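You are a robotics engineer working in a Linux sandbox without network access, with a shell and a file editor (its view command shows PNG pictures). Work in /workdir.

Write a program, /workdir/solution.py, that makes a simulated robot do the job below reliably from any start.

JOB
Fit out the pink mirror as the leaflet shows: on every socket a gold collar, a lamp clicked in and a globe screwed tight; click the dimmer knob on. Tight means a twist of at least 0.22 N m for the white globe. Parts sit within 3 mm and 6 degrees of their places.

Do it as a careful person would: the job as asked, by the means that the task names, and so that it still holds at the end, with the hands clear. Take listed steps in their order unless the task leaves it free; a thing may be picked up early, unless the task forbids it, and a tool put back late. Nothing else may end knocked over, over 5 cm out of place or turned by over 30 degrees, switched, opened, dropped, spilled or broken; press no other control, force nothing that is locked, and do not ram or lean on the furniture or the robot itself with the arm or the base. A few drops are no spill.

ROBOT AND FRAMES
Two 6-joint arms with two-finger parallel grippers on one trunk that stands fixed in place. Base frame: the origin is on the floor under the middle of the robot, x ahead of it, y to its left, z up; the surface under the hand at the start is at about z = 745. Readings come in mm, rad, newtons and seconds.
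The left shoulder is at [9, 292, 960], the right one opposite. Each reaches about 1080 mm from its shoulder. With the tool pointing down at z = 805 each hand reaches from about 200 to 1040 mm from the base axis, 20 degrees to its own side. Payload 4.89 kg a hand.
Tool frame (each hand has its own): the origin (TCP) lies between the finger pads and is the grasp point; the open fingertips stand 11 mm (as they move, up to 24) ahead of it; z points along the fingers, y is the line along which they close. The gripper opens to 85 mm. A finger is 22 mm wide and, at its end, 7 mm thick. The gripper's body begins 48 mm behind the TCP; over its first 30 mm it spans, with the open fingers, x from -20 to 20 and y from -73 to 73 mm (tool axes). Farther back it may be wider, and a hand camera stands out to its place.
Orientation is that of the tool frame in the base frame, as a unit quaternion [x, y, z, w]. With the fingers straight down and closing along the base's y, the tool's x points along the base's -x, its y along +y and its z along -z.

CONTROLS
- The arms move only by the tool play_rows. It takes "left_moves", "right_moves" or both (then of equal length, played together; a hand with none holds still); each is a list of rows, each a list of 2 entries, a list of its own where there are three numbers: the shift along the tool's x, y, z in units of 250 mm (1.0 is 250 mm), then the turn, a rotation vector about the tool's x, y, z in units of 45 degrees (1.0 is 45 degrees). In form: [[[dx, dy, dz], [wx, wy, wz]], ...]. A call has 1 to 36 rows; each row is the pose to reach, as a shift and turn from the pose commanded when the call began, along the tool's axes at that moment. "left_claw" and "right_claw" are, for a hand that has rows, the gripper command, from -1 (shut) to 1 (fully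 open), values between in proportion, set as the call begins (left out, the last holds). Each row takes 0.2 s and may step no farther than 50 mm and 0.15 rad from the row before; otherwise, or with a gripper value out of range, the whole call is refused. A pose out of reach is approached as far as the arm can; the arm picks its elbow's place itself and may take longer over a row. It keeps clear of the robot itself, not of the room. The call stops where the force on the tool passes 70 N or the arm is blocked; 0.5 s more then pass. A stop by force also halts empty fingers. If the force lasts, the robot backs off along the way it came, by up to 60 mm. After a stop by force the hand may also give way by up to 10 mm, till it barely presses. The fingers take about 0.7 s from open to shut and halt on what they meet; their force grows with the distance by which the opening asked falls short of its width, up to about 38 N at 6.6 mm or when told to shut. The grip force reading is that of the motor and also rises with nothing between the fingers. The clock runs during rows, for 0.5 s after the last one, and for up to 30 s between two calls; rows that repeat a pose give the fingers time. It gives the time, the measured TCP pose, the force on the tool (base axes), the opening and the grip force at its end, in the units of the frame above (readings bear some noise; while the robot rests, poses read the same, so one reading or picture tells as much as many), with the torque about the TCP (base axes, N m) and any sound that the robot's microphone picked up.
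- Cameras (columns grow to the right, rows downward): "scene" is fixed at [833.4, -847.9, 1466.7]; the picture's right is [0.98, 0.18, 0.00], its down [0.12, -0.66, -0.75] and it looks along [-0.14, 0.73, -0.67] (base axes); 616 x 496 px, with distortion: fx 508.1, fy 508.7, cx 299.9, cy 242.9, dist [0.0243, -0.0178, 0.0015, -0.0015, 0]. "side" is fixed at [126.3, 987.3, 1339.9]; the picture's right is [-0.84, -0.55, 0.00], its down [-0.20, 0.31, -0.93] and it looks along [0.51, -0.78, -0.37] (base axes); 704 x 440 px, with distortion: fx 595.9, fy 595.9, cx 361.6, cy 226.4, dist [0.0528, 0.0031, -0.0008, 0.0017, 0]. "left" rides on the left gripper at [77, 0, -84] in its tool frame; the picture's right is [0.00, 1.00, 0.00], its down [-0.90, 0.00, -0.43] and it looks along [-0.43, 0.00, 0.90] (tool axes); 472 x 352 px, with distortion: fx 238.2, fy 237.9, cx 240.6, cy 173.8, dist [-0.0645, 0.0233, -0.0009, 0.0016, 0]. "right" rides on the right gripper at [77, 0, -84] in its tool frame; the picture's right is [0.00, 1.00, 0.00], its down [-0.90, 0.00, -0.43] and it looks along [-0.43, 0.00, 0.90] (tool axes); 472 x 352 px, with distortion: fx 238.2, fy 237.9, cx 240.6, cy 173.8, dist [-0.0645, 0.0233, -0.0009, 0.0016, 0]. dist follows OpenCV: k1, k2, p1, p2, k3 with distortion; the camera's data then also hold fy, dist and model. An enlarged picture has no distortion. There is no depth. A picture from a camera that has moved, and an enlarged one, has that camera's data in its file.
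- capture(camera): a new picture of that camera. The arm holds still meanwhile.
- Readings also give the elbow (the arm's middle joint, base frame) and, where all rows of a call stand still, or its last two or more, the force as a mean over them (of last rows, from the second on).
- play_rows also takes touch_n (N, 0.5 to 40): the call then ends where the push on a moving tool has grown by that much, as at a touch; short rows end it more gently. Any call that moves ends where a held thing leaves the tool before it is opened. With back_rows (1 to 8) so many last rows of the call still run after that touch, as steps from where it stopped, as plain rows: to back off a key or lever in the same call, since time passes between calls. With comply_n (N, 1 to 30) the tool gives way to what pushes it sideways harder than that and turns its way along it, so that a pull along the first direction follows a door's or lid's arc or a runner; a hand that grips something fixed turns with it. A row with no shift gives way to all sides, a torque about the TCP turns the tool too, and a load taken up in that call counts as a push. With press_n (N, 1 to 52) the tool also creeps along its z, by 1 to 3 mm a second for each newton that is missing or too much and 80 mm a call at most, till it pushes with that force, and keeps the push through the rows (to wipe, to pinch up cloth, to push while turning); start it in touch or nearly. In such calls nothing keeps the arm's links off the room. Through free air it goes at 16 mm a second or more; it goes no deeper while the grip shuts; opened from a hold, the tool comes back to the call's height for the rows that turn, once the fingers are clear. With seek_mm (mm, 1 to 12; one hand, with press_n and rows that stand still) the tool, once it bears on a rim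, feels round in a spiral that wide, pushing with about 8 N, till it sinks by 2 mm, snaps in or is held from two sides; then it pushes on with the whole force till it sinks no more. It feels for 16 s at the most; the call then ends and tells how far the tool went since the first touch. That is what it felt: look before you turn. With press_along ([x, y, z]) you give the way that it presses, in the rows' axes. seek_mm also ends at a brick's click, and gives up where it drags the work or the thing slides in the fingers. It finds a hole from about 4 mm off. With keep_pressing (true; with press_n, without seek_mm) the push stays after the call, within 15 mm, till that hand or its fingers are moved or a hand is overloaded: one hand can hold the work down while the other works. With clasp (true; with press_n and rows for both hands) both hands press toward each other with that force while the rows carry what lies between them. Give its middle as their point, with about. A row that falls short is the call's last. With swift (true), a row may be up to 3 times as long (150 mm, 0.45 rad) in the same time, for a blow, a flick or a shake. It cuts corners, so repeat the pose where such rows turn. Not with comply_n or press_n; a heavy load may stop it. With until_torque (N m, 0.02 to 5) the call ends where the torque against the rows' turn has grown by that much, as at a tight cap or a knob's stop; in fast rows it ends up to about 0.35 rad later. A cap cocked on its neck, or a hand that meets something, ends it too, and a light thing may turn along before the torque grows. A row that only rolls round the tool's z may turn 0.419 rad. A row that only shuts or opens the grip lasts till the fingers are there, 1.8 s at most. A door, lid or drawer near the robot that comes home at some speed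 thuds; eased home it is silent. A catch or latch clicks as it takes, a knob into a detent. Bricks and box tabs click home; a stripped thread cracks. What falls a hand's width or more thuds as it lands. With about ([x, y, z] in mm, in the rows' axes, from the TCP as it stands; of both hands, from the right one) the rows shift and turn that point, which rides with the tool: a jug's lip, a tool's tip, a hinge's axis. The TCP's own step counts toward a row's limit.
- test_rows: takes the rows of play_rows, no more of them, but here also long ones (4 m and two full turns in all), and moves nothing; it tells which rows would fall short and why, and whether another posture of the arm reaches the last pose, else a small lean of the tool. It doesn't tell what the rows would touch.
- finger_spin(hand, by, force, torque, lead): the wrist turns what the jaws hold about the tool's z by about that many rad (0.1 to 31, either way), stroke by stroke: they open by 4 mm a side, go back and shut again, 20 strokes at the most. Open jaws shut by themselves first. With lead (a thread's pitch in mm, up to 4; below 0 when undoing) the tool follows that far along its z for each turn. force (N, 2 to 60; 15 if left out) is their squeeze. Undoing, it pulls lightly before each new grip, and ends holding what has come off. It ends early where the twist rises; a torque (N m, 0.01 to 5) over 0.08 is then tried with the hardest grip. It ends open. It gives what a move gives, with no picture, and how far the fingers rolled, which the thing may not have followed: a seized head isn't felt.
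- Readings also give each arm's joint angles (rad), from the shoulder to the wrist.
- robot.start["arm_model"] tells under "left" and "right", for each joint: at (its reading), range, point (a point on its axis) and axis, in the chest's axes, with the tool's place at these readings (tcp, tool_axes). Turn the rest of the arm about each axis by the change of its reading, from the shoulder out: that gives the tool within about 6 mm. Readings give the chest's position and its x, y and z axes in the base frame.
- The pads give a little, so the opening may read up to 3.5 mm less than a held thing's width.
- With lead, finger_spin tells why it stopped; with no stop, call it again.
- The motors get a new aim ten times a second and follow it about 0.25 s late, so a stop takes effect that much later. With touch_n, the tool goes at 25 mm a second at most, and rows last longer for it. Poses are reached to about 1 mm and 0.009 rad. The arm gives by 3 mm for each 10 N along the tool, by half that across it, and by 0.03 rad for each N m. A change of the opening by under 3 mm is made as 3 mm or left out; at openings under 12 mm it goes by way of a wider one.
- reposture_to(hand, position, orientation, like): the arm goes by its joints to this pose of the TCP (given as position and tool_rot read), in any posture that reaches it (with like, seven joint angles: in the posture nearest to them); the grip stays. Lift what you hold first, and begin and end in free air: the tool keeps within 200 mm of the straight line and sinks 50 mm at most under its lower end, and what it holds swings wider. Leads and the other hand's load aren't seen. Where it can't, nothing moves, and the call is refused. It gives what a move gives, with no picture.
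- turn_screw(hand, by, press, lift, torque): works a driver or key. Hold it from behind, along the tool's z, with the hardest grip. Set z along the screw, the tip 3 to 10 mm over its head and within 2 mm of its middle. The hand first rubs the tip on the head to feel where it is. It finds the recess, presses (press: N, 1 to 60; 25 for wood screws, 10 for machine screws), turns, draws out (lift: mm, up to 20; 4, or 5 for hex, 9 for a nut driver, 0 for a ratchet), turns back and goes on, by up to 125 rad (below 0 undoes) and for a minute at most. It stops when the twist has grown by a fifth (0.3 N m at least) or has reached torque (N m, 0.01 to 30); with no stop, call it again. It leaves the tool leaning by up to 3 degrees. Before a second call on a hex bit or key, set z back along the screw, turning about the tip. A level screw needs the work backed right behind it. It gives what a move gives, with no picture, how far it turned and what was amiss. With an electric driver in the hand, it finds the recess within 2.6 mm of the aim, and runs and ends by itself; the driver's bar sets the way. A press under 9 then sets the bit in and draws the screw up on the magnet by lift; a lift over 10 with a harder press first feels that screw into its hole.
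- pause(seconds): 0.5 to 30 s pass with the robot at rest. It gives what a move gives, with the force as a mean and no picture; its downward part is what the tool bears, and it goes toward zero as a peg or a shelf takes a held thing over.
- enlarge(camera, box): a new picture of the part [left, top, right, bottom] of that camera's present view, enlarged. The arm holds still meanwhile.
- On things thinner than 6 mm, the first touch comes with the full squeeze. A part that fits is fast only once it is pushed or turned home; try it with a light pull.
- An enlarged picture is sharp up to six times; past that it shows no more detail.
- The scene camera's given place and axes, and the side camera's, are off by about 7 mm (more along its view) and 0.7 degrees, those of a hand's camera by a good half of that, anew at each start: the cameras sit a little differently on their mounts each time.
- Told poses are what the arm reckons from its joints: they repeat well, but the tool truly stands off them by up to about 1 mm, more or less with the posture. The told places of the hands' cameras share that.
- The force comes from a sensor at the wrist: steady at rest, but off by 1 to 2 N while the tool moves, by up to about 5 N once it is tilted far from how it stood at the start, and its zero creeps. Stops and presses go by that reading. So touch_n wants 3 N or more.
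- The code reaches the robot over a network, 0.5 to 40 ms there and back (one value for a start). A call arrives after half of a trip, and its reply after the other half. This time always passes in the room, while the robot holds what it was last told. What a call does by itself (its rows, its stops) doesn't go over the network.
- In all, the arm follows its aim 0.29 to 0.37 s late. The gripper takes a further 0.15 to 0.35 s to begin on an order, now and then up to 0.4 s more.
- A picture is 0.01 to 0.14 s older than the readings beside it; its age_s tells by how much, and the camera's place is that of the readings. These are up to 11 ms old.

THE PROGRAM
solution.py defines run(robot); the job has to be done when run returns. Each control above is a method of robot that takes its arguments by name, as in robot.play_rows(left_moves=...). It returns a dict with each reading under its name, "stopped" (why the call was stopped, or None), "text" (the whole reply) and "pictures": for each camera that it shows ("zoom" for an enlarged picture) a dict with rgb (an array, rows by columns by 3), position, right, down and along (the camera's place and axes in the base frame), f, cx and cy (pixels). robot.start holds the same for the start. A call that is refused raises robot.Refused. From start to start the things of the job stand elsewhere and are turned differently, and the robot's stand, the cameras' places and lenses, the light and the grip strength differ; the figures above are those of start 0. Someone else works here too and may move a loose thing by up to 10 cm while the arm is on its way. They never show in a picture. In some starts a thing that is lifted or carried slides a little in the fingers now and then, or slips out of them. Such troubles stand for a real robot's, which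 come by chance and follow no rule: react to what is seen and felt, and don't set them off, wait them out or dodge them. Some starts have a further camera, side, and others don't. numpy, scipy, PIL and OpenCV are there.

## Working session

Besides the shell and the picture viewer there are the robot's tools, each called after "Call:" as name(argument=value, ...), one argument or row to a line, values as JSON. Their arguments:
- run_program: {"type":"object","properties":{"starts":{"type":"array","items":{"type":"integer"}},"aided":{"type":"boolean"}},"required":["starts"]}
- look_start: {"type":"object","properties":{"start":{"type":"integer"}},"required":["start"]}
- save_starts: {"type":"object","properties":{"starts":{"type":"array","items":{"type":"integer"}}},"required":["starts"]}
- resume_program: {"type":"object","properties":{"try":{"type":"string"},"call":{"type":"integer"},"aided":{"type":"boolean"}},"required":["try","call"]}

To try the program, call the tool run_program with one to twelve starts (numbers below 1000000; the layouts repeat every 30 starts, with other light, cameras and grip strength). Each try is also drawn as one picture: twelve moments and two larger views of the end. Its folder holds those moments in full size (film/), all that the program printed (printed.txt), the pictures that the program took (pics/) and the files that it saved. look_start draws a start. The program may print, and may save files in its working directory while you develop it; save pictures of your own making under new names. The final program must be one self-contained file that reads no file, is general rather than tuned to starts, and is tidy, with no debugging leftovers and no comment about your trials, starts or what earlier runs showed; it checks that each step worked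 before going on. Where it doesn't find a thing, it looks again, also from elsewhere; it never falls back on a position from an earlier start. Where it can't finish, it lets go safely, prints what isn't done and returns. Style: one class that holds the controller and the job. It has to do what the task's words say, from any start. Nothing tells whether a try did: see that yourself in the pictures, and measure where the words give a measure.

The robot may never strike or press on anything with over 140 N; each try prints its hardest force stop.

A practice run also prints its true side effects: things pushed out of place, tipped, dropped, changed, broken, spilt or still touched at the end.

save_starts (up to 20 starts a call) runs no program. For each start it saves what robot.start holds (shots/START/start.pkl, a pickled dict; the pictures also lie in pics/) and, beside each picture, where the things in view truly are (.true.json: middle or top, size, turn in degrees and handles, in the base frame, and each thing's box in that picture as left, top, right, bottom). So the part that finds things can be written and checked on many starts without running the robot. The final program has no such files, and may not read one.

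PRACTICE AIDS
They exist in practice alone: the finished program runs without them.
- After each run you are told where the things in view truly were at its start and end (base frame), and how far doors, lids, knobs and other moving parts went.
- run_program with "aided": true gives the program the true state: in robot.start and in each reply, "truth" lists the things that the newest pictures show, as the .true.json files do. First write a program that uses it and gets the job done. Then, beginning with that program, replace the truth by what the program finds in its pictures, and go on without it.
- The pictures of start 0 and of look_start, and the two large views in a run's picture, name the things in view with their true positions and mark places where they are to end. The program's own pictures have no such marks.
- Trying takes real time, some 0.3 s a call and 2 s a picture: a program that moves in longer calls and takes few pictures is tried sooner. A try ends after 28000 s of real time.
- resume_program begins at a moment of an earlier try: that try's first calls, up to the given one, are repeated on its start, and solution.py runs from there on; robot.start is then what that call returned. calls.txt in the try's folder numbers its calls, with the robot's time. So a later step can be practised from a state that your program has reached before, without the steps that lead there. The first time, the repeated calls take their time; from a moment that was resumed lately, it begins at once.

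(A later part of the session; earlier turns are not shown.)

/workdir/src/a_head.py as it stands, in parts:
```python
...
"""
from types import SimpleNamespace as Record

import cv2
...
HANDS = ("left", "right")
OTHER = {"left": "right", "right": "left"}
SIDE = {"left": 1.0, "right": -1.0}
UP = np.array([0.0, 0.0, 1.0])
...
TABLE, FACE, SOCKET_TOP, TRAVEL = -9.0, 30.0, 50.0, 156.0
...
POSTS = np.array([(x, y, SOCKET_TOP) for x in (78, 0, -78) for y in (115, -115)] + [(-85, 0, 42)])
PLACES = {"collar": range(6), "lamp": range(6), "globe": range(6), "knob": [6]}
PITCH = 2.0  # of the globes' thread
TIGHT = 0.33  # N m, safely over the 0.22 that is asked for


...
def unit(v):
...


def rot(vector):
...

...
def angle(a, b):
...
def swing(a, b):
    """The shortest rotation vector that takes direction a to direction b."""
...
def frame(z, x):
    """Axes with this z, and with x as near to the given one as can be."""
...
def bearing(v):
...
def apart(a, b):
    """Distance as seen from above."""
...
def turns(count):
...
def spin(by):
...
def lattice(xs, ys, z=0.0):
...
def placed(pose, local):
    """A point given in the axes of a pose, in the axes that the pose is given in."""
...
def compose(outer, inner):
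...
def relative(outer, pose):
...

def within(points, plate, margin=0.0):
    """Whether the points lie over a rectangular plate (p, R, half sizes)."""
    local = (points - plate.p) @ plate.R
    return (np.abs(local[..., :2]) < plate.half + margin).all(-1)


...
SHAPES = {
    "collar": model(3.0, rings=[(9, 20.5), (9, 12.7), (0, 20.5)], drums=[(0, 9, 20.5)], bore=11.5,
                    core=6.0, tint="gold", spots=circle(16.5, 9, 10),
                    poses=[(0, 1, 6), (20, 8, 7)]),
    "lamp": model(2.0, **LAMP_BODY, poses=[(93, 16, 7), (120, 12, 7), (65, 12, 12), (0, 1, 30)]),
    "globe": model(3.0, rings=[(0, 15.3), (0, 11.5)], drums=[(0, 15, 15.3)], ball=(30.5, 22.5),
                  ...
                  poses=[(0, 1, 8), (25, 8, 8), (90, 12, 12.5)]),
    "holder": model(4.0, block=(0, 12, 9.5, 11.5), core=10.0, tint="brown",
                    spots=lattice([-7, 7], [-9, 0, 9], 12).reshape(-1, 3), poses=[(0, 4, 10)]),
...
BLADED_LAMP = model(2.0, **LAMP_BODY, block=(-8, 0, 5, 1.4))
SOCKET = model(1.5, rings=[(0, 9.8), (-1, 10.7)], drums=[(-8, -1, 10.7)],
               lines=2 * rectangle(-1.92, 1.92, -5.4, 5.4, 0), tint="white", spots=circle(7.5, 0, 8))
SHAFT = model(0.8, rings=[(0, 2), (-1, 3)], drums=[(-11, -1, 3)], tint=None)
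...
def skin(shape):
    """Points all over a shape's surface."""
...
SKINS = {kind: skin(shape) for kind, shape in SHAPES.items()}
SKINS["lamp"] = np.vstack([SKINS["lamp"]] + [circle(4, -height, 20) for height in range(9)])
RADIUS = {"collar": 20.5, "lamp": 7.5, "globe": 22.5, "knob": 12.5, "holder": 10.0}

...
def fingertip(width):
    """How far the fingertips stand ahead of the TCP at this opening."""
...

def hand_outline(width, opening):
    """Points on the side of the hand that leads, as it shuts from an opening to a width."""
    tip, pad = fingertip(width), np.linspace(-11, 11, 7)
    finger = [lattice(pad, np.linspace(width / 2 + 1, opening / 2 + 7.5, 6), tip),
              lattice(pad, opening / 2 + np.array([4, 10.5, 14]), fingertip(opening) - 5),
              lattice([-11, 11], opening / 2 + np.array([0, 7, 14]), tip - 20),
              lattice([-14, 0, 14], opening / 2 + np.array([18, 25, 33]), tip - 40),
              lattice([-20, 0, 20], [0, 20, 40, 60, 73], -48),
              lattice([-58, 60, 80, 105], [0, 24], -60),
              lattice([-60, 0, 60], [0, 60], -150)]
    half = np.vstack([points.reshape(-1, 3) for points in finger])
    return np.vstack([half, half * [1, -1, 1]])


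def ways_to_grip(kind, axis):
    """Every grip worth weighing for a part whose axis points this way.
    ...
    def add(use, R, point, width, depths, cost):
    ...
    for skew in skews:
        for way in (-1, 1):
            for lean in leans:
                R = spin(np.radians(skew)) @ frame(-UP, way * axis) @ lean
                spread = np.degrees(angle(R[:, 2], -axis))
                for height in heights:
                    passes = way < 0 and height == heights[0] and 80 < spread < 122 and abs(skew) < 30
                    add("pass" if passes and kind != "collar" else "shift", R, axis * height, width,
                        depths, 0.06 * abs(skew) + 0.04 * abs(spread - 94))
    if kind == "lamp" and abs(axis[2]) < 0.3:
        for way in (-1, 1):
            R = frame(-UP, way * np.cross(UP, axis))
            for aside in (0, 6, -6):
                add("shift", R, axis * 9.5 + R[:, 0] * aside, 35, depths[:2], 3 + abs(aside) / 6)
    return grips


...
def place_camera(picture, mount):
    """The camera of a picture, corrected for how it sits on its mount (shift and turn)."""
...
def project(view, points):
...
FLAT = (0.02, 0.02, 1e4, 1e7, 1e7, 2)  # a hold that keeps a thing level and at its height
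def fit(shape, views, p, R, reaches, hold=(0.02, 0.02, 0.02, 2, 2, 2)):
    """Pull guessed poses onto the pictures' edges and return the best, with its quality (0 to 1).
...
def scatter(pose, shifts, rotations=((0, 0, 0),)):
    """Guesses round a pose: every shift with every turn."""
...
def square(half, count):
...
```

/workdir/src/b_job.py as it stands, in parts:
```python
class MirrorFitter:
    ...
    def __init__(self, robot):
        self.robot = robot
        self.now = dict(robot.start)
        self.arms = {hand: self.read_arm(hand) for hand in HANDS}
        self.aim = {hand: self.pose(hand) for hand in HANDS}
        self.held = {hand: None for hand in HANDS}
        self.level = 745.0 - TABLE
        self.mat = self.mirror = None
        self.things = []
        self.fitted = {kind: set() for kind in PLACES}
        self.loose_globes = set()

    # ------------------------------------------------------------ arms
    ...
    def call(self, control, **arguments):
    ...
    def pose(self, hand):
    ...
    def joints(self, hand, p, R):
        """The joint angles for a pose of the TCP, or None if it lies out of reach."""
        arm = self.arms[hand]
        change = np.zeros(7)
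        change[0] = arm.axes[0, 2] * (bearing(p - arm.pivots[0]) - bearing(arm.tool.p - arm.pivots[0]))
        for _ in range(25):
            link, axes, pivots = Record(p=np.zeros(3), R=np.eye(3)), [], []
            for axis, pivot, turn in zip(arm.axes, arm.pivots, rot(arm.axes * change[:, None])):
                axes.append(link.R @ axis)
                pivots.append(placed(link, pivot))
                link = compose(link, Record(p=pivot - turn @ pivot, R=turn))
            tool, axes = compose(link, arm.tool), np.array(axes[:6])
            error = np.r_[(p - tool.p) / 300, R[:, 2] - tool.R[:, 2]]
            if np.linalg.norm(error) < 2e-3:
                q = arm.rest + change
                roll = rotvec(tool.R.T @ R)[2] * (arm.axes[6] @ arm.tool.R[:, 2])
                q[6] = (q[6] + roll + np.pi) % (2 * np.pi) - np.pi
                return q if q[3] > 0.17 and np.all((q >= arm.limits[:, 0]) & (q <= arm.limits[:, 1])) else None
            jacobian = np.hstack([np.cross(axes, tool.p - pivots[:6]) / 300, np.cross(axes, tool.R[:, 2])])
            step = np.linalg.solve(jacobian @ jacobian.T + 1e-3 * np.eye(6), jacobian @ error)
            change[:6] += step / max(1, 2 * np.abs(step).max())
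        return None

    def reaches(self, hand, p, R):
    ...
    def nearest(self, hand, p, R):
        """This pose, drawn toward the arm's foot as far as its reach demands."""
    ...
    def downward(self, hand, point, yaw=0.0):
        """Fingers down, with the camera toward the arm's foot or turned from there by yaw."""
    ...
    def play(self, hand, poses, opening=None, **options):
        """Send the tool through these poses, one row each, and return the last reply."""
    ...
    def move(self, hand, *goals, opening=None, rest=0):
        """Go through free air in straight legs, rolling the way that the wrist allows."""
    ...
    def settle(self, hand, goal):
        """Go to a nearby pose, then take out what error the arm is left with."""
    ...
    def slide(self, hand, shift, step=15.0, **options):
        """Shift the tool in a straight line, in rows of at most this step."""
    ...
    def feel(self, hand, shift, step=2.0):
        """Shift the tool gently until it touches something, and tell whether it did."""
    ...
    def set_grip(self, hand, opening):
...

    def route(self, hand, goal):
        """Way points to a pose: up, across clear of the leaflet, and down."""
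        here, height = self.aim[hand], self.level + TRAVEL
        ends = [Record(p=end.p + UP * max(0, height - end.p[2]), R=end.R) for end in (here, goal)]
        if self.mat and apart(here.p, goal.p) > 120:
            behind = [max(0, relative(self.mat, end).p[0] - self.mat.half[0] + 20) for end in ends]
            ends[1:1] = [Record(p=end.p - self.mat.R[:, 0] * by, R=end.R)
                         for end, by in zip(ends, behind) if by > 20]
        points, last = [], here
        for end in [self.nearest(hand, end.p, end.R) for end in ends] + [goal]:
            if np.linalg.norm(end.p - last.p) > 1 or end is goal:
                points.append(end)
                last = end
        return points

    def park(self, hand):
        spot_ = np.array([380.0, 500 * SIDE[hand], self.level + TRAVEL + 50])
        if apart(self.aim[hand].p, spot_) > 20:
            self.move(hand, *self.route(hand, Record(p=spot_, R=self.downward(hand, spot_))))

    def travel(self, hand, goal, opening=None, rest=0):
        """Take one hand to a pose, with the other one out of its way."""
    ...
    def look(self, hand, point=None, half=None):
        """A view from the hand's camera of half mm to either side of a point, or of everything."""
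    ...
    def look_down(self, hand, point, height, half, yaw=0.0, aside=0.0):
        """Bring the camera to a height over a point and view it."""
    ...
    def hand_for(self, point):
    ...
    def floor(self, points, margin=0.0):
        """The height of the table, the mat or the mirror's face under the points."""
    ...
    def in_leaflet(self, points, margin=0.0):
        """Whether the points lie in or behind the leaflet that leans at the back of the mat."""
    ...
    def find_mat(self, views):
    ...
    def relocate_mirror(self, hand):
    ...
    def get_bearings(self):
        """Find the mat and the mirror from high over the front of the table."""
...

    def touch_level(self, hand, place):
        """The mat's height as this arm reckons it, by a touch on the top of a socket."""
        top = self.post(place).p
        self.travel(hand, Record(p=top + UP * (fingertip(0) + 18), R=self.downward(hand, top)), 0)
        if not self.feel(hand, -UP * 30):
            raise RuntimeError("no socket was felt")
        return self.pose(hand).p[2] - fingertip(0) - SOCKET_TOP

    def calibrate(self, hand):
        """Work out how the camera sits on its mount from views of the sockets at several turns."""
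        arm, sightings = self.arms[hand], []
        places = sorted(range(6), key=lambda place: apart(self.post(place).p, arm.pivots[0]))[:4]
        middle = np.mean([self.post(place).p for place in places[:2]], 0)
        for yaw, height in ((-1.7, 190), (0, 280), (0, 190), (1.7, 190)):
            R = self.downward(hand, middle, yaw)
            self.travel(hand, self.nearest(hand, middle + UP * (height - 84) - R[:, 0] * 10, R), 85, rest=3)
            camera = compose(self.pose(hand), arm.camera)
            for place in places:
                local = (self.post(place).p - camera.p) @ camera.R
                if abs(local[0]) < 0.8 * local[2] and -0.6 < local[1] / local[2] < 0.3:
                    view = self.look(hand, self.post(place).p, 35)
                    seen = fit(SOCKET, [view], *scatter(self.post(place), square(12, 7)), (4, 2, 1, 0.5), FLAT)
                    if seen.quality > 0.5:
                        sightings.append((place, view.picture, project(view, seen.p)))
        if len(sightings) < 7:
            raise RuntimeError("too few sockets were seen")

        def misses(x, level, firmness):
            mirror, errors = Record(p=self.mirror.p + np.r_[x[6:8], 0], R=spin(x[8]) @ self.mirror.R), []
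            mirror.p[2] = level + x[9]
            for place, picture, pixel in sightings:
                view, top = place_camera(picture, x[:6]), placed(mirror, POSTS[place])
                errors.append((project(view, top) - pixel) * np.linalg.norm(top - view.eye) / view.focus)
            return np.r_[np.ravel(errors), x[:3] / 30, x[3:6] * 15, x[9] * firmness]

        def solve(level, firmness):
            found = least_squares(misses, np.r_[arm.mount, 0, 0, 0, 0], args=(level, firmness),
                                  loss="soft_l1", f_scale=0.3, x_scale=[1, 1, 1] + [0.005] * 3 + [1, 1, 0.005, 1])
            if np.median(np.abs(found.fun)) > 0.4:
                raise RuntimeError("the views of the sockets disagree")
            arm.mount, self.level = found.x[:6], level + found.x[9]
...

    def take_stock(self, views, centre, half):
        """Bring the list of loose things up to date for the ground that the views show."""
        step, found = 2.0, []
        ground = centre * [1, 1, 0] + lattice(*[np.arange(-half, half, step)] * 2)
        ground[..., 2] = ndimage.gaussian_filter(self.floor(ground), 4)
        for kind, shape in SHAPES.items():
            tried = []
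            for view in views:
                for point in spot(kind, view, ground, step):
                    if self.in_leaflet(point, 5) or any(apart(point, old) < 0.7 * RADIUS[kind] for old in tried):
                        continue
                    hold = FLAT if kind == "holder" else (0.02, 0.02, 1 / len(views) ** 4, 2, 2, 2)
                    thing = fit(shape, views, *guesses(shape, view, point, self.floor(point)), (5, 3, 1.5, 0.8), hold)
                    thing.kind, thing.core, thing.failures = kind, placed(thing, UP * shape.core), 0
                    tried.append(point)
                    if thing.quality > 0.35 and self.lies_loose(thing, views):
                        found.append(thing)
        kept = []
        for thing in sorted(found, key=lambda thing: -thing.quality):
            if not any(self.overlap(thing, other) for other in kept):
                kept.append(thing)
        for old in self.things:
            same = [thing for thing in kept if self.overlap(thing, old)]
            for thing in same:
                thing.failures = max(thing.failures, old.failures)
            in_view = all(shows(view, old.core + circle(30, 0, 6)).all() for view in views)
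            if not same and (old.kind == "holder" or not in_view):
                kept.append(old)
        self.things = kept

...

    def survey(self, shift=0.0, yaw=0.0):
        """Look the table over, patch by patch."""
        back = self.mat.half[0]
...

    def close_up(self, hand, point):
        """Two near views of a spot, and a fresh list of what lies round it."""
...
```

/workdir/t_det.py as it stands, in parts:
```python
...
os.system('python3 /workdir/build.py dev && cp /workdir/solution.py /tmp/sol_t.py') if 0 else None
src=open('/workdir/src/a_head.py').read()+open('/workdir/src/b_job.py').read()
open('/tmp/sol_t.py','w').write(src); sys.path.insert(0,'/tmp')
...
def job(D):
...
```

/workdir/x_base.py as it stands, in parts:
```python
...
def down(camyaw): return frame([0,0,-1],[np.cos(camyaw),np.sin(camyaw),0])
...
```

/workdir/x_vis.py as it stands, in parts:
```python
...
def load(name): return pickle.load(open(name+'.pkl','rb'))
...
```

```bash
cd /workdir; python3 - <<'E'
import re
a=open('src/a_head.py').read()
a=a.replace('''block=(0, 12, 9.5, 11.5), core''','''block=(0, 12, 9, 11), core''')
a=a.replace('''PITCH = 2.0  # of the globes' thread
TIGHT = 0.33  # N m, safely over the 0.22 that is asked for
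''','''# The height of each part's origin when it is just clear of its place, and when it is home.
CLEAR = {"collar": 54.0, "lamp": 61.0, "globe": 82.0, "knob": 46.0}
HOME = {"collar": 30.0, "lamp": 50.0, "globe": 39.3, "knob": 31.0}
PITCH = 2.0  # of the globes' thread
TIGHT = 0.35  # N m, safely over the 0.22 that is asked for
WRIST = 2.9  # how far the wrist is rolled to either side
''')
a=a.replace('''from types import SimpleNamespace as Record
''','''from functools import lru_cache
from types import SimpleNamespace as Record
''')
a=a.replace('''def hand_outline(width, opening):''','''@lru_cache(maxsize=None)
def hand_outline(width, opening):''')
a=a.replace('''RADIUS = {''','''STUMP = skin(Record(drums=[(-1, 0, 11)], bore=0, ball=None, block=None))
RADIUS = {''')
a=a.replace('''depths, 0.06 * abs(skew) + 0.04 * abs(spread - 94))''','''depths, 0.06 * abs(skew) + 0.08 * abs(spread - 94))''')
a=a.replace('''def within(points''','''def shifted(pose, by):
    return Record(p=pose.p + by, R=pose.R)


def within(points''')
open('src/a_head.py','w').write(a)

b=open('src/b_job.py').read()
b=b.replace('''                return q if q[3] > 0.17 and np.all((q >= arm.limits[:, 0]) & (q <= arm.limits[:, 1])) else None
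''','''                room = np.minimum(q - arm.limits[:, 0], arm.limits[:, 1] - q).min()
                return q if q[3] > 0.17 and room > 0.05 else None
''')
i=b.index('    def route(self'); k=b.index('    def park(self')
b=b[:i]+'''    def route(self, hand, goal):
        """Way points to a pose: up, across clear of the leaflet, and down."""
        here, height = self.aim[hand], self.level + TRAVEL
        ends = [shifted(end, UP * max(0, height - end.p[2])) for end in (here, goal)]
        camera_path = np.linspace(ends[0].p, ends[1].p, 12) + UP * 60
        if self.mat and self.in_leaflet(camera_path, 115).any():
            ends[1:1] = [shifted(end, -self.mat.R[:, 0] * max(0, relative(self.mat, end).p[0] - self.mat.half[0]))
                         for end in ends]
        points, last = [], here
        for end in [self.nearest(hand, end.p, end.R) for end in ends]:
            if np.linalg.norm(end.p - last.p) > 1 and np.linalg.norm(end.p - goal.p) > 1:
                points.append(end)
            last = end
        return points + [goal]

'''+b[k:]
i=b.index('    def touch_level(self'); k=b.index('    def take_stock(self')
b=b[:i]+'''    def touch_level(self, hand, place):
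        """Learn the mat's height, as this arm reckons it, by a touch on the top of a socket."""
        top = self.post(place).p
        self.travel(hand, Record(p=top + UP * (fingertip(0) + 18), R=self.downward(hand, top)), 0)
        touched = self.feel(hand, -UP * 32, 3)
        level = self.pose(hand).p[2] - fingertip(0) - SOCKET_TOP
        self.move(hand, shifted(self.aim[hand], UP * 30))
        if not touched or abs(level - self.level) > 8:
            raise RuntimeError("the socket was not felt where it was seen")
        self.level = self.mat.p[2] = self.mirror.p[2] = level

    def adjust_camera(self, hand, views, doubt):
        """Find the camera's mount and the mirror's place that best explain views of sockets."""
        arm, sightings = self.arms[hand], []
        for place, view in views:
            vars(view).update(vars(place_camera(view.picture, arm.mount)))
            seen = fit(SOCKET, [view], *scatter(self.post(place), square(doubt, 7)),
                       (doubt / 3, doubt / 6, doubt / 12), FLAT)
            if seen.quality > 0.25:
                sightings.append((place, view.picture, project(view, seen.p)))
        if len(sightings) < 7:
            raise RuntimeError("too few sockets were seen")

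        def misses(x):
            mirror, errors = Record(p=self.mirror.p + np.r_[x[6:8], 0], R=spin(x[8]) @ self.mirror.R), []
            for place, picture, pixel in sightings:
                view, top = place_camera(picture, x[:6]), placed(mirror, POSTS[place])
                errors.append((project(view, top) - pixel) * np.linalg.norm(top - view.eye) / view.focus)
            return np.r_[np.ravel(errors), x[:3] / 30, x[3:6] * 15]

        found = least_squares(misses, np.r_[arm.mount, 0, 0, 0], loss="soft_l1", f_scale=0.3,
                              x_scale=[1, 1, 1, 0.005, 0.005, 0.005, 1, 1, 0.005])
        if np.median(np.abs(found.fun)) > 0.5:
            raise RuntimeError("the views of the sockets disagree")
        arm.mount = found.x[:6]
        self.mirror.p = self.mirror.p + np.r_[found.x[6:8], 0]
        self.mirror.R = spin(found.x[8]) @ self.mirror.R

    def calibrate(self, hand):
        """Work out how the camera sits on its mount from views of the sockets at several turns."""
        arm, views = self.arms[hand], []
        places = sorted(range(6), key=lambda place: apart(self.post(place).p, arm.pivots[0]))[:4]
        middle = np.mean([self.post(place).p for place in places[:2]], 0)
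        for yaw, height in ((-1.7, 190), (0, 280), (0, 190), (1.7, 190)):
            R = self.downward(hand, middle, yaw)
            self.travel(hand, self.nearest(hand, middle + UP * (height - 84) - R[:, 0] * 10, R), 85, rest=3)
            camera = compose(self.pose(hand), arm.camera)
            for place in places:
                local = relative(camera, self.post(place)).p
                if abs(local[0]) < 0.8 * local[2] and -0.6 < local[1] / local[2] < 0.3:
                    views.append((place, self.look(hand, self.post(place).p, 35)))
        self.adjust_camera(hand, views, 12)
        self.touch_level(hand, places[0])
        self.adjust_camera(hand, views, 4)

    def prepare(self):
        """Find the mirror, calibrate both cameras on it and list the loose things."""
        views = self.get_bearings()
        for hand, view in zip(HANDS, views):
            self.calibrate(hand)
            vars(view).update(vars(place_camera(view.picture, self.arms[hand].mount)))
        self.find_mat(views)
        for hand, centre in self.patches():
            self.scan(hand, centre)

'''+b[k:]
i=b.index('    def survey(self'); k=b.index('    def close_up(self')
b=b[:i]+'''    def patches(self, shift=0.0):
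        """The hands and the middles of the patches in which the table is looked over."""
        back = self.mat.half[0] + shift
        return [(hand, placed(self.mat, np.array([back + x, SIDE[hand] * (y + 1.5 * shift), 0])))
                for hand in HANDS[::-1] for y, xs in ((160, (-390, -190, 0)), (460, (0, -190, -390)))
                for x in xs]

    def scan(self, hand, centre, yaw=0.0):
        self.take_stock([self.look_down(hand, centre, 330, 200, yaw)], centre, 260)

    def loose(self, kind, quality=0.0):
        return [thing for thing in self.things if thing.kind == kind and thing.quality > quality]

    def vacant(self, kind):
        """The places that still lack this kind of part."""
        return [place for place in PLACES[kind] if place not in self.fitted[kind]]

    def search(self, kind, near):
        """Look the table over, outward from a point, until enough parts of a kind are known."""
        self.searches += 1
        shift, yaw = ((0, 0.0), (-95, 0.7), (45, -0.7))[self.searches % 3]
        patches = sorted(self.patches(shift), key=lambda patch: apart(patch[1], near))
        for hand, centre in [(self.hand_for(near), np.r_[near[:2], self.level])] + patches:
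            if len(self.loose(kind, 0.48)) >= len(self.vacant(kind)):
                return
            self.scan(hand, centre, yaw)

'''+b[k:]
b=b.replace('''        self.loose_globes = set()
''','''        self.slack_globes = set()
        self.searches = 0
''')
b=b.replace('''            if len(self.loose(kind, 0.48)) >= len(self.vacant(kind)):
                return
            self.scan(hand, centre, yaw)
''','''            self.scan(hand, centre, yaw)
            if len(self.loose(kind, 0.48)) >= len(self.vacant(kind)):
                return
''')
open('src/b_job.py','w').write(b)
E
cat > src/b_work.py <<'E'

    # ------------------------------------------------------------ planning

    def seat(self, kind, place):
        return Record(p=np.r_[self.post(place).p[:2], self.level + HOME[kind]], R=self.mirror.R)

    def relief(self, thing, half):
        """A map in cells of 1 mm of how high everything else stands round a thing."""
        ground = thing.core + square(half, 2 * half + 1)
        heights = self.floor(ground).astype(np.float32)
        clouds = [self.post(place).p + STUMP for place in range(len(POSTS))]
        clouds += [placed(self.seat(kind, place), SKINS[kind])
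                   for kind, places in self.fitted.items() for place in places]
        for other in self.things:
            if other is not thing:
                clouds.append(placed(other, SKINS[other.kind]))
                if other.kind == "lamp" and other.R[2, 2] > 0.9:
                    clouds.append(other.p + 1.3 * STUMP)
        cloud = np.vstack(clouds)
        cells = np.rint(cloud[:, :2] - ground[0, 0, :2]).astype(int)
        keep = ((cells >= 0) & (cells <= 2 * half)).all(1)
        np.maximum.at(heights, tuple(cells[keep].T), cloud[keep, 2])
        return heights

    def grips(self, thing, half=130):
        """Each hand's best grip on a thing for each use, weighed by how near it comes to others."""
        grips, heights = ways_to_grip(thing.kind, thing.R[:, 2]), self.relief(thing, half)
        points = np.array([thing.p + grip.offset + hand_outline(grip.width, grip.opening) @ grip.R.T
                           for grip in grips])
        cells = np.clip(np.rint(points[..., :2] - thing.core[:2]).astype(int) + half, 0, 2 * half)
        costs = np.array([grip.cost for grip in grips]) + 200 * self.in_leaflet(points, 6).any(1)
        for margin, air, penalty, per_mm in ((1, 0.6, 25, 5), (2, 0.9, 4, 0), (4, 0.9, 1.5, 0)):
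            wider = cv2.dilate(heights, cv2.getStructuringElement(cv2.MORPH_ELLIPSE, (2 * margin + 1,) * 2))
            depth = (wider[cells[..., 0], cells[..., 1]] + air - points[..., 2]).max(1)
            costs += (depth > 0) * (penalty + per_mm * depth)
        best = []
        for hand in HANDS:
            outward, uses, too_far = self.outward(hand, thing.core), set(), set()
            if not self.reaches(hand, thing.core + UP * 60, frame(0.7 * outward - UP, -outward)):
                continue
            turned = costs + 0.3 * np.array([grip.R[:, 0] @ outward for grip in grips])
            for index in np.argsort(turned):
                grip = Record(**vars(grips[index]), hand=hand, thing=thing, p=thing.p + grips[index].offset)
                if turned[index] > 150 or len(uses) == 2:
                    break
                if grip.use not in uses and grip.R.tobytes() not in too_far:
                    grip.way = grip.R[:, 2] if grip.use == "fit" else -UP
                    if self.reaches(hand, grip.p - grip.way * 50, grip.R):
                        grip.cost = turned[index]
                        best.append(grip)
                        uses.add(grip.use)
                    else:
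                        too_far.add(grip.R.tobytes())
        return best

    def serves(self, hand, place, beyond=0.0):
        """Whether this hand can work upright on a place of the mirror."""
        top = self.post(place).p
        above = np.r_[top[:2], self.level + CLEAR["globe"] + 43] + self.outward(hand, top) * beyond
        return self.reaches(hand, above, self.downward(hand, top))

    def choose(self, things, places):
        """The best grip on any of these things, with the place that its part is to go to.

        Its place is None if the part must first be set down elsewhere.
        """
        served = {hand: [place for place in places if self.serves(hand, place)] for hand in HANDS}
        options = [grip for thing in things for grip in self.grips(thing)]
        if not options:
            for thing in things:
                thing.failures += 2
            raise RuntimeError(f"no {things[0].kind} can be reached")
        for grip in options:
            grip.fitter = OTHER[grip.hand] if grip.use == "pass" else grip.hand
            grip.place = None
            if grip.use != "shift" and served[grip.fitter]:
                grip.place = max(served[grip.fitter], key=lambda place: (
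                    place not in served[OTHER[grip.fitter]], self.post(place).p[0]))

        def cost(grip):
            thing = grip.thing
            if grip.place is None:
                detour = 20 + 20 * (thing.kind == "lamp" and grip.use == "fit")
            else:
                rivals = sum(other.fitter == grip.fitter and other.place is not None for other in options)
                detour = 0.7 * rivals - 4 * (grip.place not in served[OTHER[grip.fitter]])
            return (grip.cost + detour + 12 * thing.failures + 300 * max(0, 0.5 - thing.quality)
                    - 40 * within(thing.core, self.mirror))

        return min(options, key=cost)

    def free_spots(self, near):
        """Level, open spots that both hands reach, the handiest first."""
        front = self.mat.half[0] + 70
        spots = placed(self.mat, lattice(np.arange(-front, 60, 10), np.arange(-400, 401, 10)).reshape(-1, 3))
        spots[:, 2] = self.floor(spots, 32)
        good = (spots[:, 2] == self.floor(spots, -32)) & ~within(spots, self.mirror, 60)
        for hand in HANDS:
            good &= apart(spots, self.arms[hand].pivots[0]) < 860
        room = np.min([apart(spots, thing.core) - RADIUS[thing.kind] for thing in self.things]
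                      + [np.full(len(spots), 60.0)], 0)
        cost = apart(spots, near) + 8 * (self.level - spots[:, 2]) + 30 * (60 - room)
        return spots[good][np.argsort(cost[good])]

    # ------------------------------------------------------------ handling

    def part(self, hand):
        """The pose of the part in this hand."""
        return compose(self.pose(hand), self.held[hand])

    def tool_for(self, hand, origin, R):
        """The pose of the tool, turned like R, that has the held part's origin at this point."""
        return Record(p=origin - R @ self.held[hand].p, R=R)

    def close_on(self, hand, kind, pose, width):
        """Shut the fingers on a part that has this pose and should be this wide."""
        self.set_grip(hand, 0)
        if abs(self.width(hand) - width) > 4:
            raise RuntimeError(f"the {hand} hand did not get the {kind}")
        part = relative(self.pose(hand), pose)
        return Record(p=part.p, R=part.R, kind=kind, width=self.width(hand))

    def check_hold(self, hand):
        if abs(self.width(hand) - self.held[hand].width) > 4.5:
            raise RuntimeError(f"the {self.held[hand].kind} is no longer properly held")

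    def let_go(self, hand, back=45.0):
        """Open a little and back off along the fingers."""
        self.held[hand] = None
        self.set_grip(hand, max(self.width(hand) + 13, 32))
        self.aim[hand] = self.pose(hand)
        goal = shifted(self.aim[hand], -self.aim[hand].R[:, 2] * back)
        self.move(hand, self.nearest(hand, goal.p, goal.R), rest=1)

    def pick(self, grip):
        hand, thing, shape = grip.hand, grip.thing, SHAPES[grip.thing.kind]
        self.travel(hand, shifted(grip, -grip.way * 48), grip.opening, rest=2)
        seen = fit(shape, [self.look(hand, thing.core, 50)], *scatter(thing, square(2, 3)), (2, 1, 0.6),
                   (0.02, 0.02, 30, 3000, 3000, 300))
        shift = (placed(seen, UP * shape.core) - thing.core) * [1, 1, 0]
        if seen.quality < 0.25 or np.linalg.norm(shift) > 4:
            raise RuntimeError(f"the {thing.kind} is not where it was")
        self.settle(hand, shifted(grip, shift - grip.way * 48))
        if self.feel(hand, grip.way * 48, 5):
            if np.linalg.norm(self.pose(hand).p - grip.p - shift) > 2.5:
                raise RuntimeError(f"the fingers met something beside the {thing.kind}")
            self.slide(hand, -grip.way * 0.6)
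        part = self.held[hand] = self.close_on(hand, thing.kind, shifted(thing, shift), grip.width)
        middle = np.clip((relative(self.pose(hand), grip).p - part.p) @ part.R[:, 2], 0, shape.core)
        part.p[1] = -part.R[1, 2] * (shape.core if shape.ball else middle)
        self.things = [other for other in self.things if other is not thing]
        self.move(hand, shifted(self.aim[hand], UP * 45))
        self.check_hold(hand)

    def set_down(self, hand):
        """Lay the held part on a free spot, the way that it would rest."""
        part, spots = self.held[hand], self.free_spots(self.pose(hand).p)
        for _ in range(3):
            if not len(spots):
                break
            place, R = spots[0], self.downward(hand, spots[0])
            axis = R @ part.R[:, 2]
            resting = UP if axis[2] > 0.7 else unit(axis * [1, 1, 0]) + UP * 0.14 * (part.kind == "globe")
            turn = swing(axis, resting)
            R = rot(turn / max(1, np.linalg.norm(turn) / 0.65)) @ R
            points = np.vstack([placed(part, SKINS[part.kind]), hand_outline(round(part.width), round(part.width))])
            goal = Record(p=place - R @ placed(part, UP * SHAPES[part.kind].core), R=R)
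            goal.p[2] = place[2] - (points @ R[2]).min()
            self.travel(hand, shifted(goal, UP * 45))
            if self.feel(hand, -UP * 52, 5) and self.pose(hand).p[2] < goal.p[2] + 7:
                thing = self.part(hand)
                thing.kind, thing.core = part.kind, placed(thing, UP * SHAPES[part.kind].core)
                thing.quality, thing.failures = 0.6, 0
                self.things.append(thing)
                self.slide(hand, UP * 0.5)
                return self.let_go(hand)
            spots = spots[apart(spots, place) > 70]
        raise RuntimeError(f"there is no free spot for the {part.kind}")

    def meeting(self, side_hand, spread):
        """Where two hands meet, and the two directions, this far apart, in which they point there."""
        point = np.array([max(420, self.mirror.p[0] - 175), 0, self.level + 135])
        lean = SIDE[side_hand] * spread / 2
        return point, *(np.array([0, way * np.sin(lean), -np.cos(lean)]) for way in (-1, 1))

    def see_held(self, hand, cameras, doubt, hold=(0.02, 0.02, 0.02, 2, 2, 2)):
        """The pose of the part in a hand as these cameras see it."""
        kind, part = self.held[hand].kind, self.part(hand)
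        shape = SHAPES[kind]
        centre = placed(part, UP * shape.core * (0.6 if kind == "lamp" else 0.8))
        views = [self.look(camera, centre, 1.2 * RADIUS[kind] + 20 + doubt) for camera in cameras]
        turnings = np.vstack([0 * UP, np.eye(3), -np.eye(3)]) * doubt / 25
        p, R = scatter(part, np.vstack([0 * UP, np.eye(3), -np.eye(3)]) * doubt, turnings)
        p += placed(part, UP * shape.core) - part.p - R[:, :, 2] * shape.core
        seen = fit(shape, views, p, R, (doubt, doubt / 2, 1, 0.5), hold)
        if seen.quality < 0.25:
            raise RuntimeError(f"the {kind} is not seen in the {hand} hand")
        return seen, views

    def gauge(self, hand):
        """Measure the part in a hand, and a lamp's blade, while the other hand looks on."""
        seen, views = self.see_held(hand, HANDS, 2.5)
        if self.held[hand].kind == "lamp":
            seen = fit(BLADED_LAMP, views, *scatter(seen, 0 * UP, np.outer(turns(18) / 2, seen.R[:, 2])),
                       (1, 0.6, 0.4, 0.4))
        part = relative(self.pose(hand), seen)
        self.held[hand].p, self.held[hand].R = part.p, part.R

    def show(self, hand):
        """Hold a part that is gripped along its axis up to the other hand's camera."""
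        viewer = OTHER[hand]
        point, toward, across = self.meeting(viewer, np.pi / 2)
        self.travel(hand, self.tool_for(hand, point, frame(across, [-1, 0, 0])))
        self.move(viewer, *self.route(viewer, Record(p=point - toward * 55, R=frame(toward, across))),
                  opening=85, rest=3)
        self.gauge(hand)

    def hand_over(self, giver):
        """Let the other hand take the part from its top, along its axis."""
        taker, part = OTHER[giver], self.held[giver]
        point, toward, across = self.meeting(giver, angle(UP, -part.R[:, 2]))
        width, depth, opening = {"lamp": (13.5, 37.3, 30), "globe": (44, 40, 62)}.get(part.kind, (25, 33, 40))
        self.travel(giver, self.tool_for(giver, point, frame(toward, across) @ frame(UP, -part.R[:, 2]).T))
        self.check_hold(giver)
        standby = Record(p=point - across * (depth + 55), R=frame(across, [-1, 0, 0]))
        self.move(taker, *self.route(taker, standby), opening=opening, rest=3)
        seen, _ = self.see_held(giver, HANDS, 5)
        found = relative(self.pose(giver), seen)
        part.p, part.R = found.p, found.R
        if part.kind != "globe":
            edges = lattice([-11, 11], [0]).reshape(-1, 3) + UP * [[[fingertip(part.width)]], [[part.p[2] - 22]]]
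            depth = max(depth, ((edges - part.p) @ part.R[:, 2]).max() + 1.5 + fingertip(width))
        if not 1.3 < angle(UP, -part.R[:, 2]) < 2.3 or depth > 44:
            raise RuntimeError(f"the {part.kind} lies badly in the {giver} hand")
        self.settle(taker, Record(p=placed(seen, UP * depth), R=frame(-seen.R[:, 2], [-1, 0, 0])))
        taken = self.close_on(taker, part.kind, seen, width)
        self.held[taker] = taken
        self.held[giver] = None
        self.set_grip(giver, part.width + 20)
        self.move(giver, shifted(self.aim[giver], -toward * (45 if part.kind == "globe" else 30)),
                  opening=85, rest=2)
        self.check_hold(taker)
        self.gauge(taker)

    # ------------------------------------------------------------ fitting

    def upright(self, hand, R):
        """The turn of the tool next to R with the held part upright and a blade along its slot."""
        part = self.held[hand]
        R = rot(swing(R @ part.R[:, 2], UP)) @ R
        if part.kind == "lamp":
            off = bearing(self.mirror.R[:, 1]) - bearing(R @ part.R[:, 0])
            R = spin((off + np.pi / 2) % np.pi - np.pi / 2) @ R
        return R

    def sight(self, hand, kind, place):
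        """The middle of a place as this hand sees it, or None if the place is not there."""
        shape = {"globe": SHAPES["lamp"], "knob": SHAFT}.get(kind, SOCKET)
        post = self.post(place)
        view = self.look(hand, post.p + UP * 14 * (kind == "globe"), 36)
        seen = fit(shape, [view], *scatter(post, square(4, 5)), (1.5, 0.8, 0.4), FLAT)
        return seen.p if seen.quality > 0.3 and apart(seen.p, post.p) < 7 else None

    def hover(self, hand, place):
        """Hold the part over its place and return the middle of that place as seen from there."""
        kind = self.held[hand].kind
        for _ in range(2):
            top = self.post(place).p
            R = self.upright(hand, self.downward(hand, top))
            if kind == "globe":
                R = self.wound_back(hand, top + UP * 75, R)
            self.travel(hand, self.nearest(hand, np.r_[top[:2], self.level + TRAVEL] - R[:, 0] * 20, R), rest=2)
            self.check_hold(hand)
            middle = self.sight(hand, kind, place)
            if middle is not None:
                return middle
            self.relocate_mirror(hand)
            if not self.serves(hand, place):
                break
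        raise RuntimeError(f"the place for the {kind} was not found")

    def wound_back(self, hand, p, R):
        """R turned about the vertical as far against a right-hand thread as the wrist goes."""
        q = self.joints(hand, p, R)
        return R if q is None else spin(WRIST - q[6]) @ R

    def line_up(self, hand, place):
        """Bring the held part upright to just over its place, and return the middle of that."""
        part = self.held[hand]
        for _ in range(3):
            middle = self.hover(hand, place)
            seen, _ = self.see_held(hand, [hand], 2.5, (0.02, 0.02, 3, 300, 300, 1e6))
            now = relative(self.pose(hand), seen)
            slid = np.linalg.norm(now.p - part.p) > 2 or angle(now.R[:, 2], part.R[:, 2]) > 0.07
            part.p, part.R = now.p, now.R
            if not (slid and part.kind in ("lamp", "globe")):
                break
            self.show(hand)
        if angle(part.R[:, 2], -UP) > 0.4:
            raise RuntimeError(f"the {part.kind} has tipped in the fingers")
        R = self.upright(hand, self.aim[hand].R)
        goal = self.tool_for(hand, np.r_[middle[:2], self.level + CLEAR[part.kind]], R)
        self.move(hand, self.nearest(hand, goal.p + UP * 8, R), goal)
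        self.settle(hand, goal)
        return middle

    def short_of_home(self, hand):
        return self.part(hand).p[2] - self.level - HOME[self.held[hand].kind]

    def press(self, hand, force, **options):
        """Push the held part straight down, ease off again, and tell whether it clicked."""
        R = self.aim[hand].R
        reply = self.play(hand, [self.aim[hand]] * 12, press_n=force, press_along=(-UP @ R).tolist(), **options)
        give = max(0, reply[hand + "_wrist_force"][2]) / 4.0
        self.aim[hand] = Record(p=self.pose(hand).p - UP * give, R=R)
        self.slide(hand, UP * give)
        return "snap" in reply["text"] or "click" in reply["text"].partition("heard")[2]

    def is_on(self, hand, kind, middle):
        """Whether the camera sees a part at home on the place with this middle."""
        shape, home = SHAPES[kind], Record(p=np.r_[middle[:2], self.level + HOME[kind]], R=np.eye(3))
        view = self.look(hand, placed(home, UP * shape.core), RADIUS[kind] + 25)
        seen = fit(shape, [view], *scatter(home, square(2, 3)), (2, 1, 0.6), FLAT)
        return seen.quality > 0.28 and apart(seen.p, middle) < 2.5

    def seat_collar(self, hand, place):
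        middle = self.line_up(hand, place)
        self.feel(hand, -UP * (self.short_of_home(hand) + 4), 5)
        if self.short_of_home(hand) > 4:
            self.press(hand, 8, seek_mm=4)
            self.feel(hand, -UP * (self.short_of_home(hand) + 4), 5)
        if self.short_of_home(hand) > 4:
            return False
        self.let_go(hand)
        if not self.is_on(hand, "collar", middle):
            raise RuntimeError("the collar does not sit on its socket")
        self.fitted["collar"].add(place)
        return True

    def click_in(self, hand, place):
        kind = self.held[hand].kind
        self.line_up(hand, place)
        self.feel(hand, -UP * (self.short_of_home(hand) + 2))
        clicked = self.press(hand, 25) or self.press(hand, 32, seek_mm=3)
        if not clicked:
            height = self.pose(hand).p[2]
            clicked = (self.short_of_home(hand) < 2.5 and self.feel(hand, UP * 7, 1)
                       and self.pose(hand).p[2] < height + 2)
        if clicked:
            self.fitted[kind].add(place)
            self.let_go(hand)
        return clicked

    def roll(self, hand, middle, by, step, lead=0.0, **options):
        """Turn the tool clockwise, as seen from above, about the vertical through a point."""
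        start, count = self.aim[hand], int(abs(by) / step) + 1
        poses = [Record(p=middle + spin(-turn) @ (start.p - middle) - UP * lead * turn / (2 * np.pi),
                        R=spin(-turn) @ start.R) for turn in np.arange(1, count + 1) * by / count]
        return self.play(hand, poses + poses[-1:] * options.pop("rest", 0), **options)

    def stroke(self, hand, middle):
        """Screw on as far as the wrist goes, and tell whether the twist rose on the way."""
        room = self.now[hand + "_joint angles"][6] + WRIST
        step = 0.3 if angle(self.aim[hand].R[:, 2], -UP) < 1e-3 else 0.145
        return bool(self.roll(hand, middle, room, step, PITCH, until_torque=0.12)["stopped"])

    def regrip(self, hand, middle, height, squeeze):
        """Open, wind the wrist back and take the globe again, upright and centred."""
        self.set_grip(hand, 55)
        p = np.r_[middle[:2], height]
        self.aim[hand] = self.pose(hand)
        self.move(hand, Record(p=p, R=frame(-UP, self.aim[hand].R[:, 0])))
        self.roll(hand, middle, self.now[hand + "_joint angles"][6] - WRIST, 0.41)
        self.set_grip(hand, 44 - squeeze)
        if self.width(hand) < 41 or self.width(hand) > 48:
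            raise RuntimeError("the globe was not felt on its socket")

    def tighten(self, hand, middle):
        """Turn on in small steps, and return the twist that was reached."""
        twist = 0.0
        for step in range(12):
            reply = self.roll(hand, middle, 0.05 if twist < 0.2 else 0.03, 0.03, rest=1)
            twist = reply[hand + "_torque"][2]
            if twist > TIGHT:
                twist = min(twist, self.call("pause", seconds=0.5)[hand + "_torque"][2])
            if twist > TIGHT or (step > 4 and twist < 0.08):
                break
        return twist

    def screw_tight(self, hand, place, middle, height):
        """Screw down a globe that sits on its socket, with the TCP starting at this height."""
        squeeze, lowest = 5.5, self.level + HOME["globe"] + 39
        for _ in range(8):
            self.regrip(hand, middle, height, squeeze)
            if self.stroke(hand, middle):
                if self.now[hand + "_joint angles"][6] < 0.7 - WRIST:
                    self.regrip(hand, middle, self.pose(hand).p[2], squeeze)
                twist = self.tighten(hand, middle)
                if twist > TIGHT:
                    self.slack_globes.discard(place)
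                    break
                squeeze += 1.5 * (twist > 0.15)
            height = max(lowest, self.pose(hand).p[2])
        self.let_go(hand)
        if not self.is_on(hand, "globe", middle):
            self.slack_globes.add(place)
        if place in self.slack_globes:
            raise RuntimeError("the globe is not tight")

    def screw_on(self, hand, place):
        middle = self.line_up(hand, place)
        self.feel(hand, -UP * (self.short_of_home(hand) + 1), 5)
        if self.short_of_home(hand) > 9:
            self.press(hand, 8, seek_mm=4)
        if self.short_of_home(hand) > 9:
            return False
        if self.stroke(hand, middle):
            self.roll(hand, middle, self.now[hand + "_joint angles"][6] - WRIST, 0.145, PITCH)
            return False
        height = self.part(hand).p[2] + 40
        self.held[hand] = None
        self.fitted["globe"].add(place)
        self.slack_globes.add(place)
        self.screw_tight(hand, place, middle, height)
        return True

    def install(self, hand, place):
        kind = self.held[hand].kind
        attempt = {"collar": self.seat_collar, "globe": self.screw_on}.get(kind, self.click_in)
        for _ in range(3):
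            if attempt(hand, place):
                return
            self.move(hand, shifted(self.aim[hand], UP * 45))
            self.check_hold(hand)
            self.show(hand)
        raise RuntimeError(f"the {kind} did not go home")

    # ------------------------------------------------------------ the job

    def fit_one(self, kind):
        """Fit one more part of a kind, or move one to where it can be fitted from."""
        places = self.vacant(kind)
        if not [thing for thing in self.loose(kind) if thing.failures < 3]:
            self.search(kind, self.mirror.p)
        if not self.loose(kind):
            raise RuntimeError(f"no {kind} was found")
        grip = self.choose(self.loose(kind), places)
        wanted = grip.thing.core
        self.close_up(grip.hand, wanted)
        there = [thing for thing in self.loose(kind) if apart(thing.core, wanted) < 25]
        if not there:
            raise RuntimeError(f"the {kind} is no longer there")
        grip = self.choose(there, places)
        grip.thing.failures += 1
        self.pick(grip)
        if grip.place is None:
            return self.set_down(grip.hand)
        if grip.use == "pass":
            self.hand_over(grip.hand)
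        elif kind == "lamp":
            self.show(grip.hand)
        self.install(grip.fitter, grip.place)

    def recover(self):
        """Free both hands after a mishap, and set down what they still hold."""
        for hand in sorted(HANDS, key=lambda hand: self.held[hand] is not None):
            self.aim[hand] = self.pose(hand)
            if self.held[hand] and self.width(hand) > 6:
                try:
                    self.set_down(hand)
                    continue
                except RuntimeError as trouble:
                    print(f"Letting go: {trouble}")
            if self.held[hand] or self.aim[hand].p[2] < self.level + TRAVEL + 20:
                self.let_go(hand)

    def fit_all(self, kind):
        for _ in range(4 * len(PLACES[kind]) + 4):
            if not self.vacant(kind):
                return
            try:
                self.fit_one(kind)
            except RuntimeError as trouble:
                print(f"Trying again: {trouble}")
                hand = min(HANDS, key=lambda hand: abs(self.pose(hand).p[1]))
                near = self.pose(hand).p
                self.recover()
                if len(self.loose(kind, 0.48)) < len(self.vacant(kind)):
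                    self.search(kind, near)

    def work(self):
        self.prepare()
        for kind in PLACES:
            self.fit_all(kind)
        for hand in HANDS:
            self.park(hand)
E
cat > build.py <<'E'
import sys
parts=['a_head','b_job','b_work']+sys.argv[1:]
open('/workdir/solution.py','w').write(''.join(open(f'/workdir/src/{p}.py').read() for p in parts))
E
sed -i "s#src=open('/workdir/src/a_head.py').read()+open('/workdir/src/b_job.py').read()#src=''.join(open(f'/workdir/src/{p}.py').read() for p in ('a_head','b_job','b_work'))#" t_det.py
cat > /tmp/pl.py <<'E'
import sys; sys.path.insert(0,'/workdir')
from t_det import *
D=pickle.load(open('runs/012_start2/data.pkl','rb')); j=job(D); j.things=D['things']
for k in PLACES:
    for t in j.loose(k):
        t0=time.time(); G=j.grips(t)
        print(k,t.core,'tilt %.0f'%np.degrees(angle(t.R[:,2],UP)),'q %.2f'%t.quality,'%.2fs'%(time.time()-t0),[(g.hand[0],g.use,round(g.cost,1),round(np.degrees(angle(g.R[:,2],-UP))),g.opening) for g in G])
    g=j.choose(j.loose(k),list(PLACES[k])); print('->',g.thing.core,g.hand,g.use,g.place)
print(j.free_spots(np.array([800,300,800]))[:3], j.free_spots(np.array([800,-300,800]))[:3])
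E
python3 /tmp/pl.py
```

```text
collar [805.5 254.6 759.7] tilt 1 q 0.53 0.05s []
collar [926.4 173.5 759.4] tilt 0 q 0.57 0.04s []
collar [885.9 276.4 759.3] tilt 3 q 0.52 0.04s []
collar [812.4 174.7 759.9] tilt 1 q 0.53 0.04s []
collar [805.6 110.6 760.1] tilt 2 q 0.55 0.04s []
collar [879.6 110.8 759.5] tilt 1 q 0.54 0.04s []Traceback (most recent call last):
  File "/tmp/pl.py", line 8, in <module>
    g=j.choose(j.loose(k),list(PLACES[k])); print('->',g.thing.core,g.hand,g.use,g.place)
  File "/tmp/sol_t.py", line 970, in choose
    raise RuntimeError(f"no {things[0].kind} can be reached")
RuntimeError: no collar can be reached
```

```bash
cd /workdir; cat > /tmp/pl2.py <<'E'
import sys; sys.path.insert(0,'/workdir')
from t_det import *
np.set_printoptions(precision=2)
D=pickle.load(open('runs/012_start2/data.pkl','rb')); j=job(D); j.things=D['things']
print(j.arms['left'].limits.T)
for p in ([805,254,820],[926,173,820],[950,100,820],[600,100,820]):
  p=np.array(p,float); o=j.outward('left',p)
  for k in (0,.2,.4,.7): print(p,k,j.joints('left',p,frame(k*o-UP,-o)))
E
python3 /tmp/pl2.py
```

```text
[[-2.97 -1.66  0.    0.03 -1.15 -2.97 -3.05]
 [ 2.97  1.95  0.    2.86  4.76  2.97  3.05]]
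[805. 254. 820.] 0 None
[805. 254. 820.] 0.2 None
[805. 254. 820.] 0.4 None
[805. 254. 820.] 0.7 None
[926. 173. 820.] 0 None
[926. 173. 820.] 0.2 None
[926. 173. 820.] 0.4 None
[926. 173. 820.] 0.7 None
[950. 100. 820.] 0 None
[950. 100. 820.] 0.2 None
[950. 100. 820.] 0.4 None
[950. 100. 820.] 0.7 None
[600. 100. 820.] 0 None
[600. 100. 820.] 0.2 None
[600. 100. 820.] 0.4 None
[600. 100. 820.] 0.7 None
```

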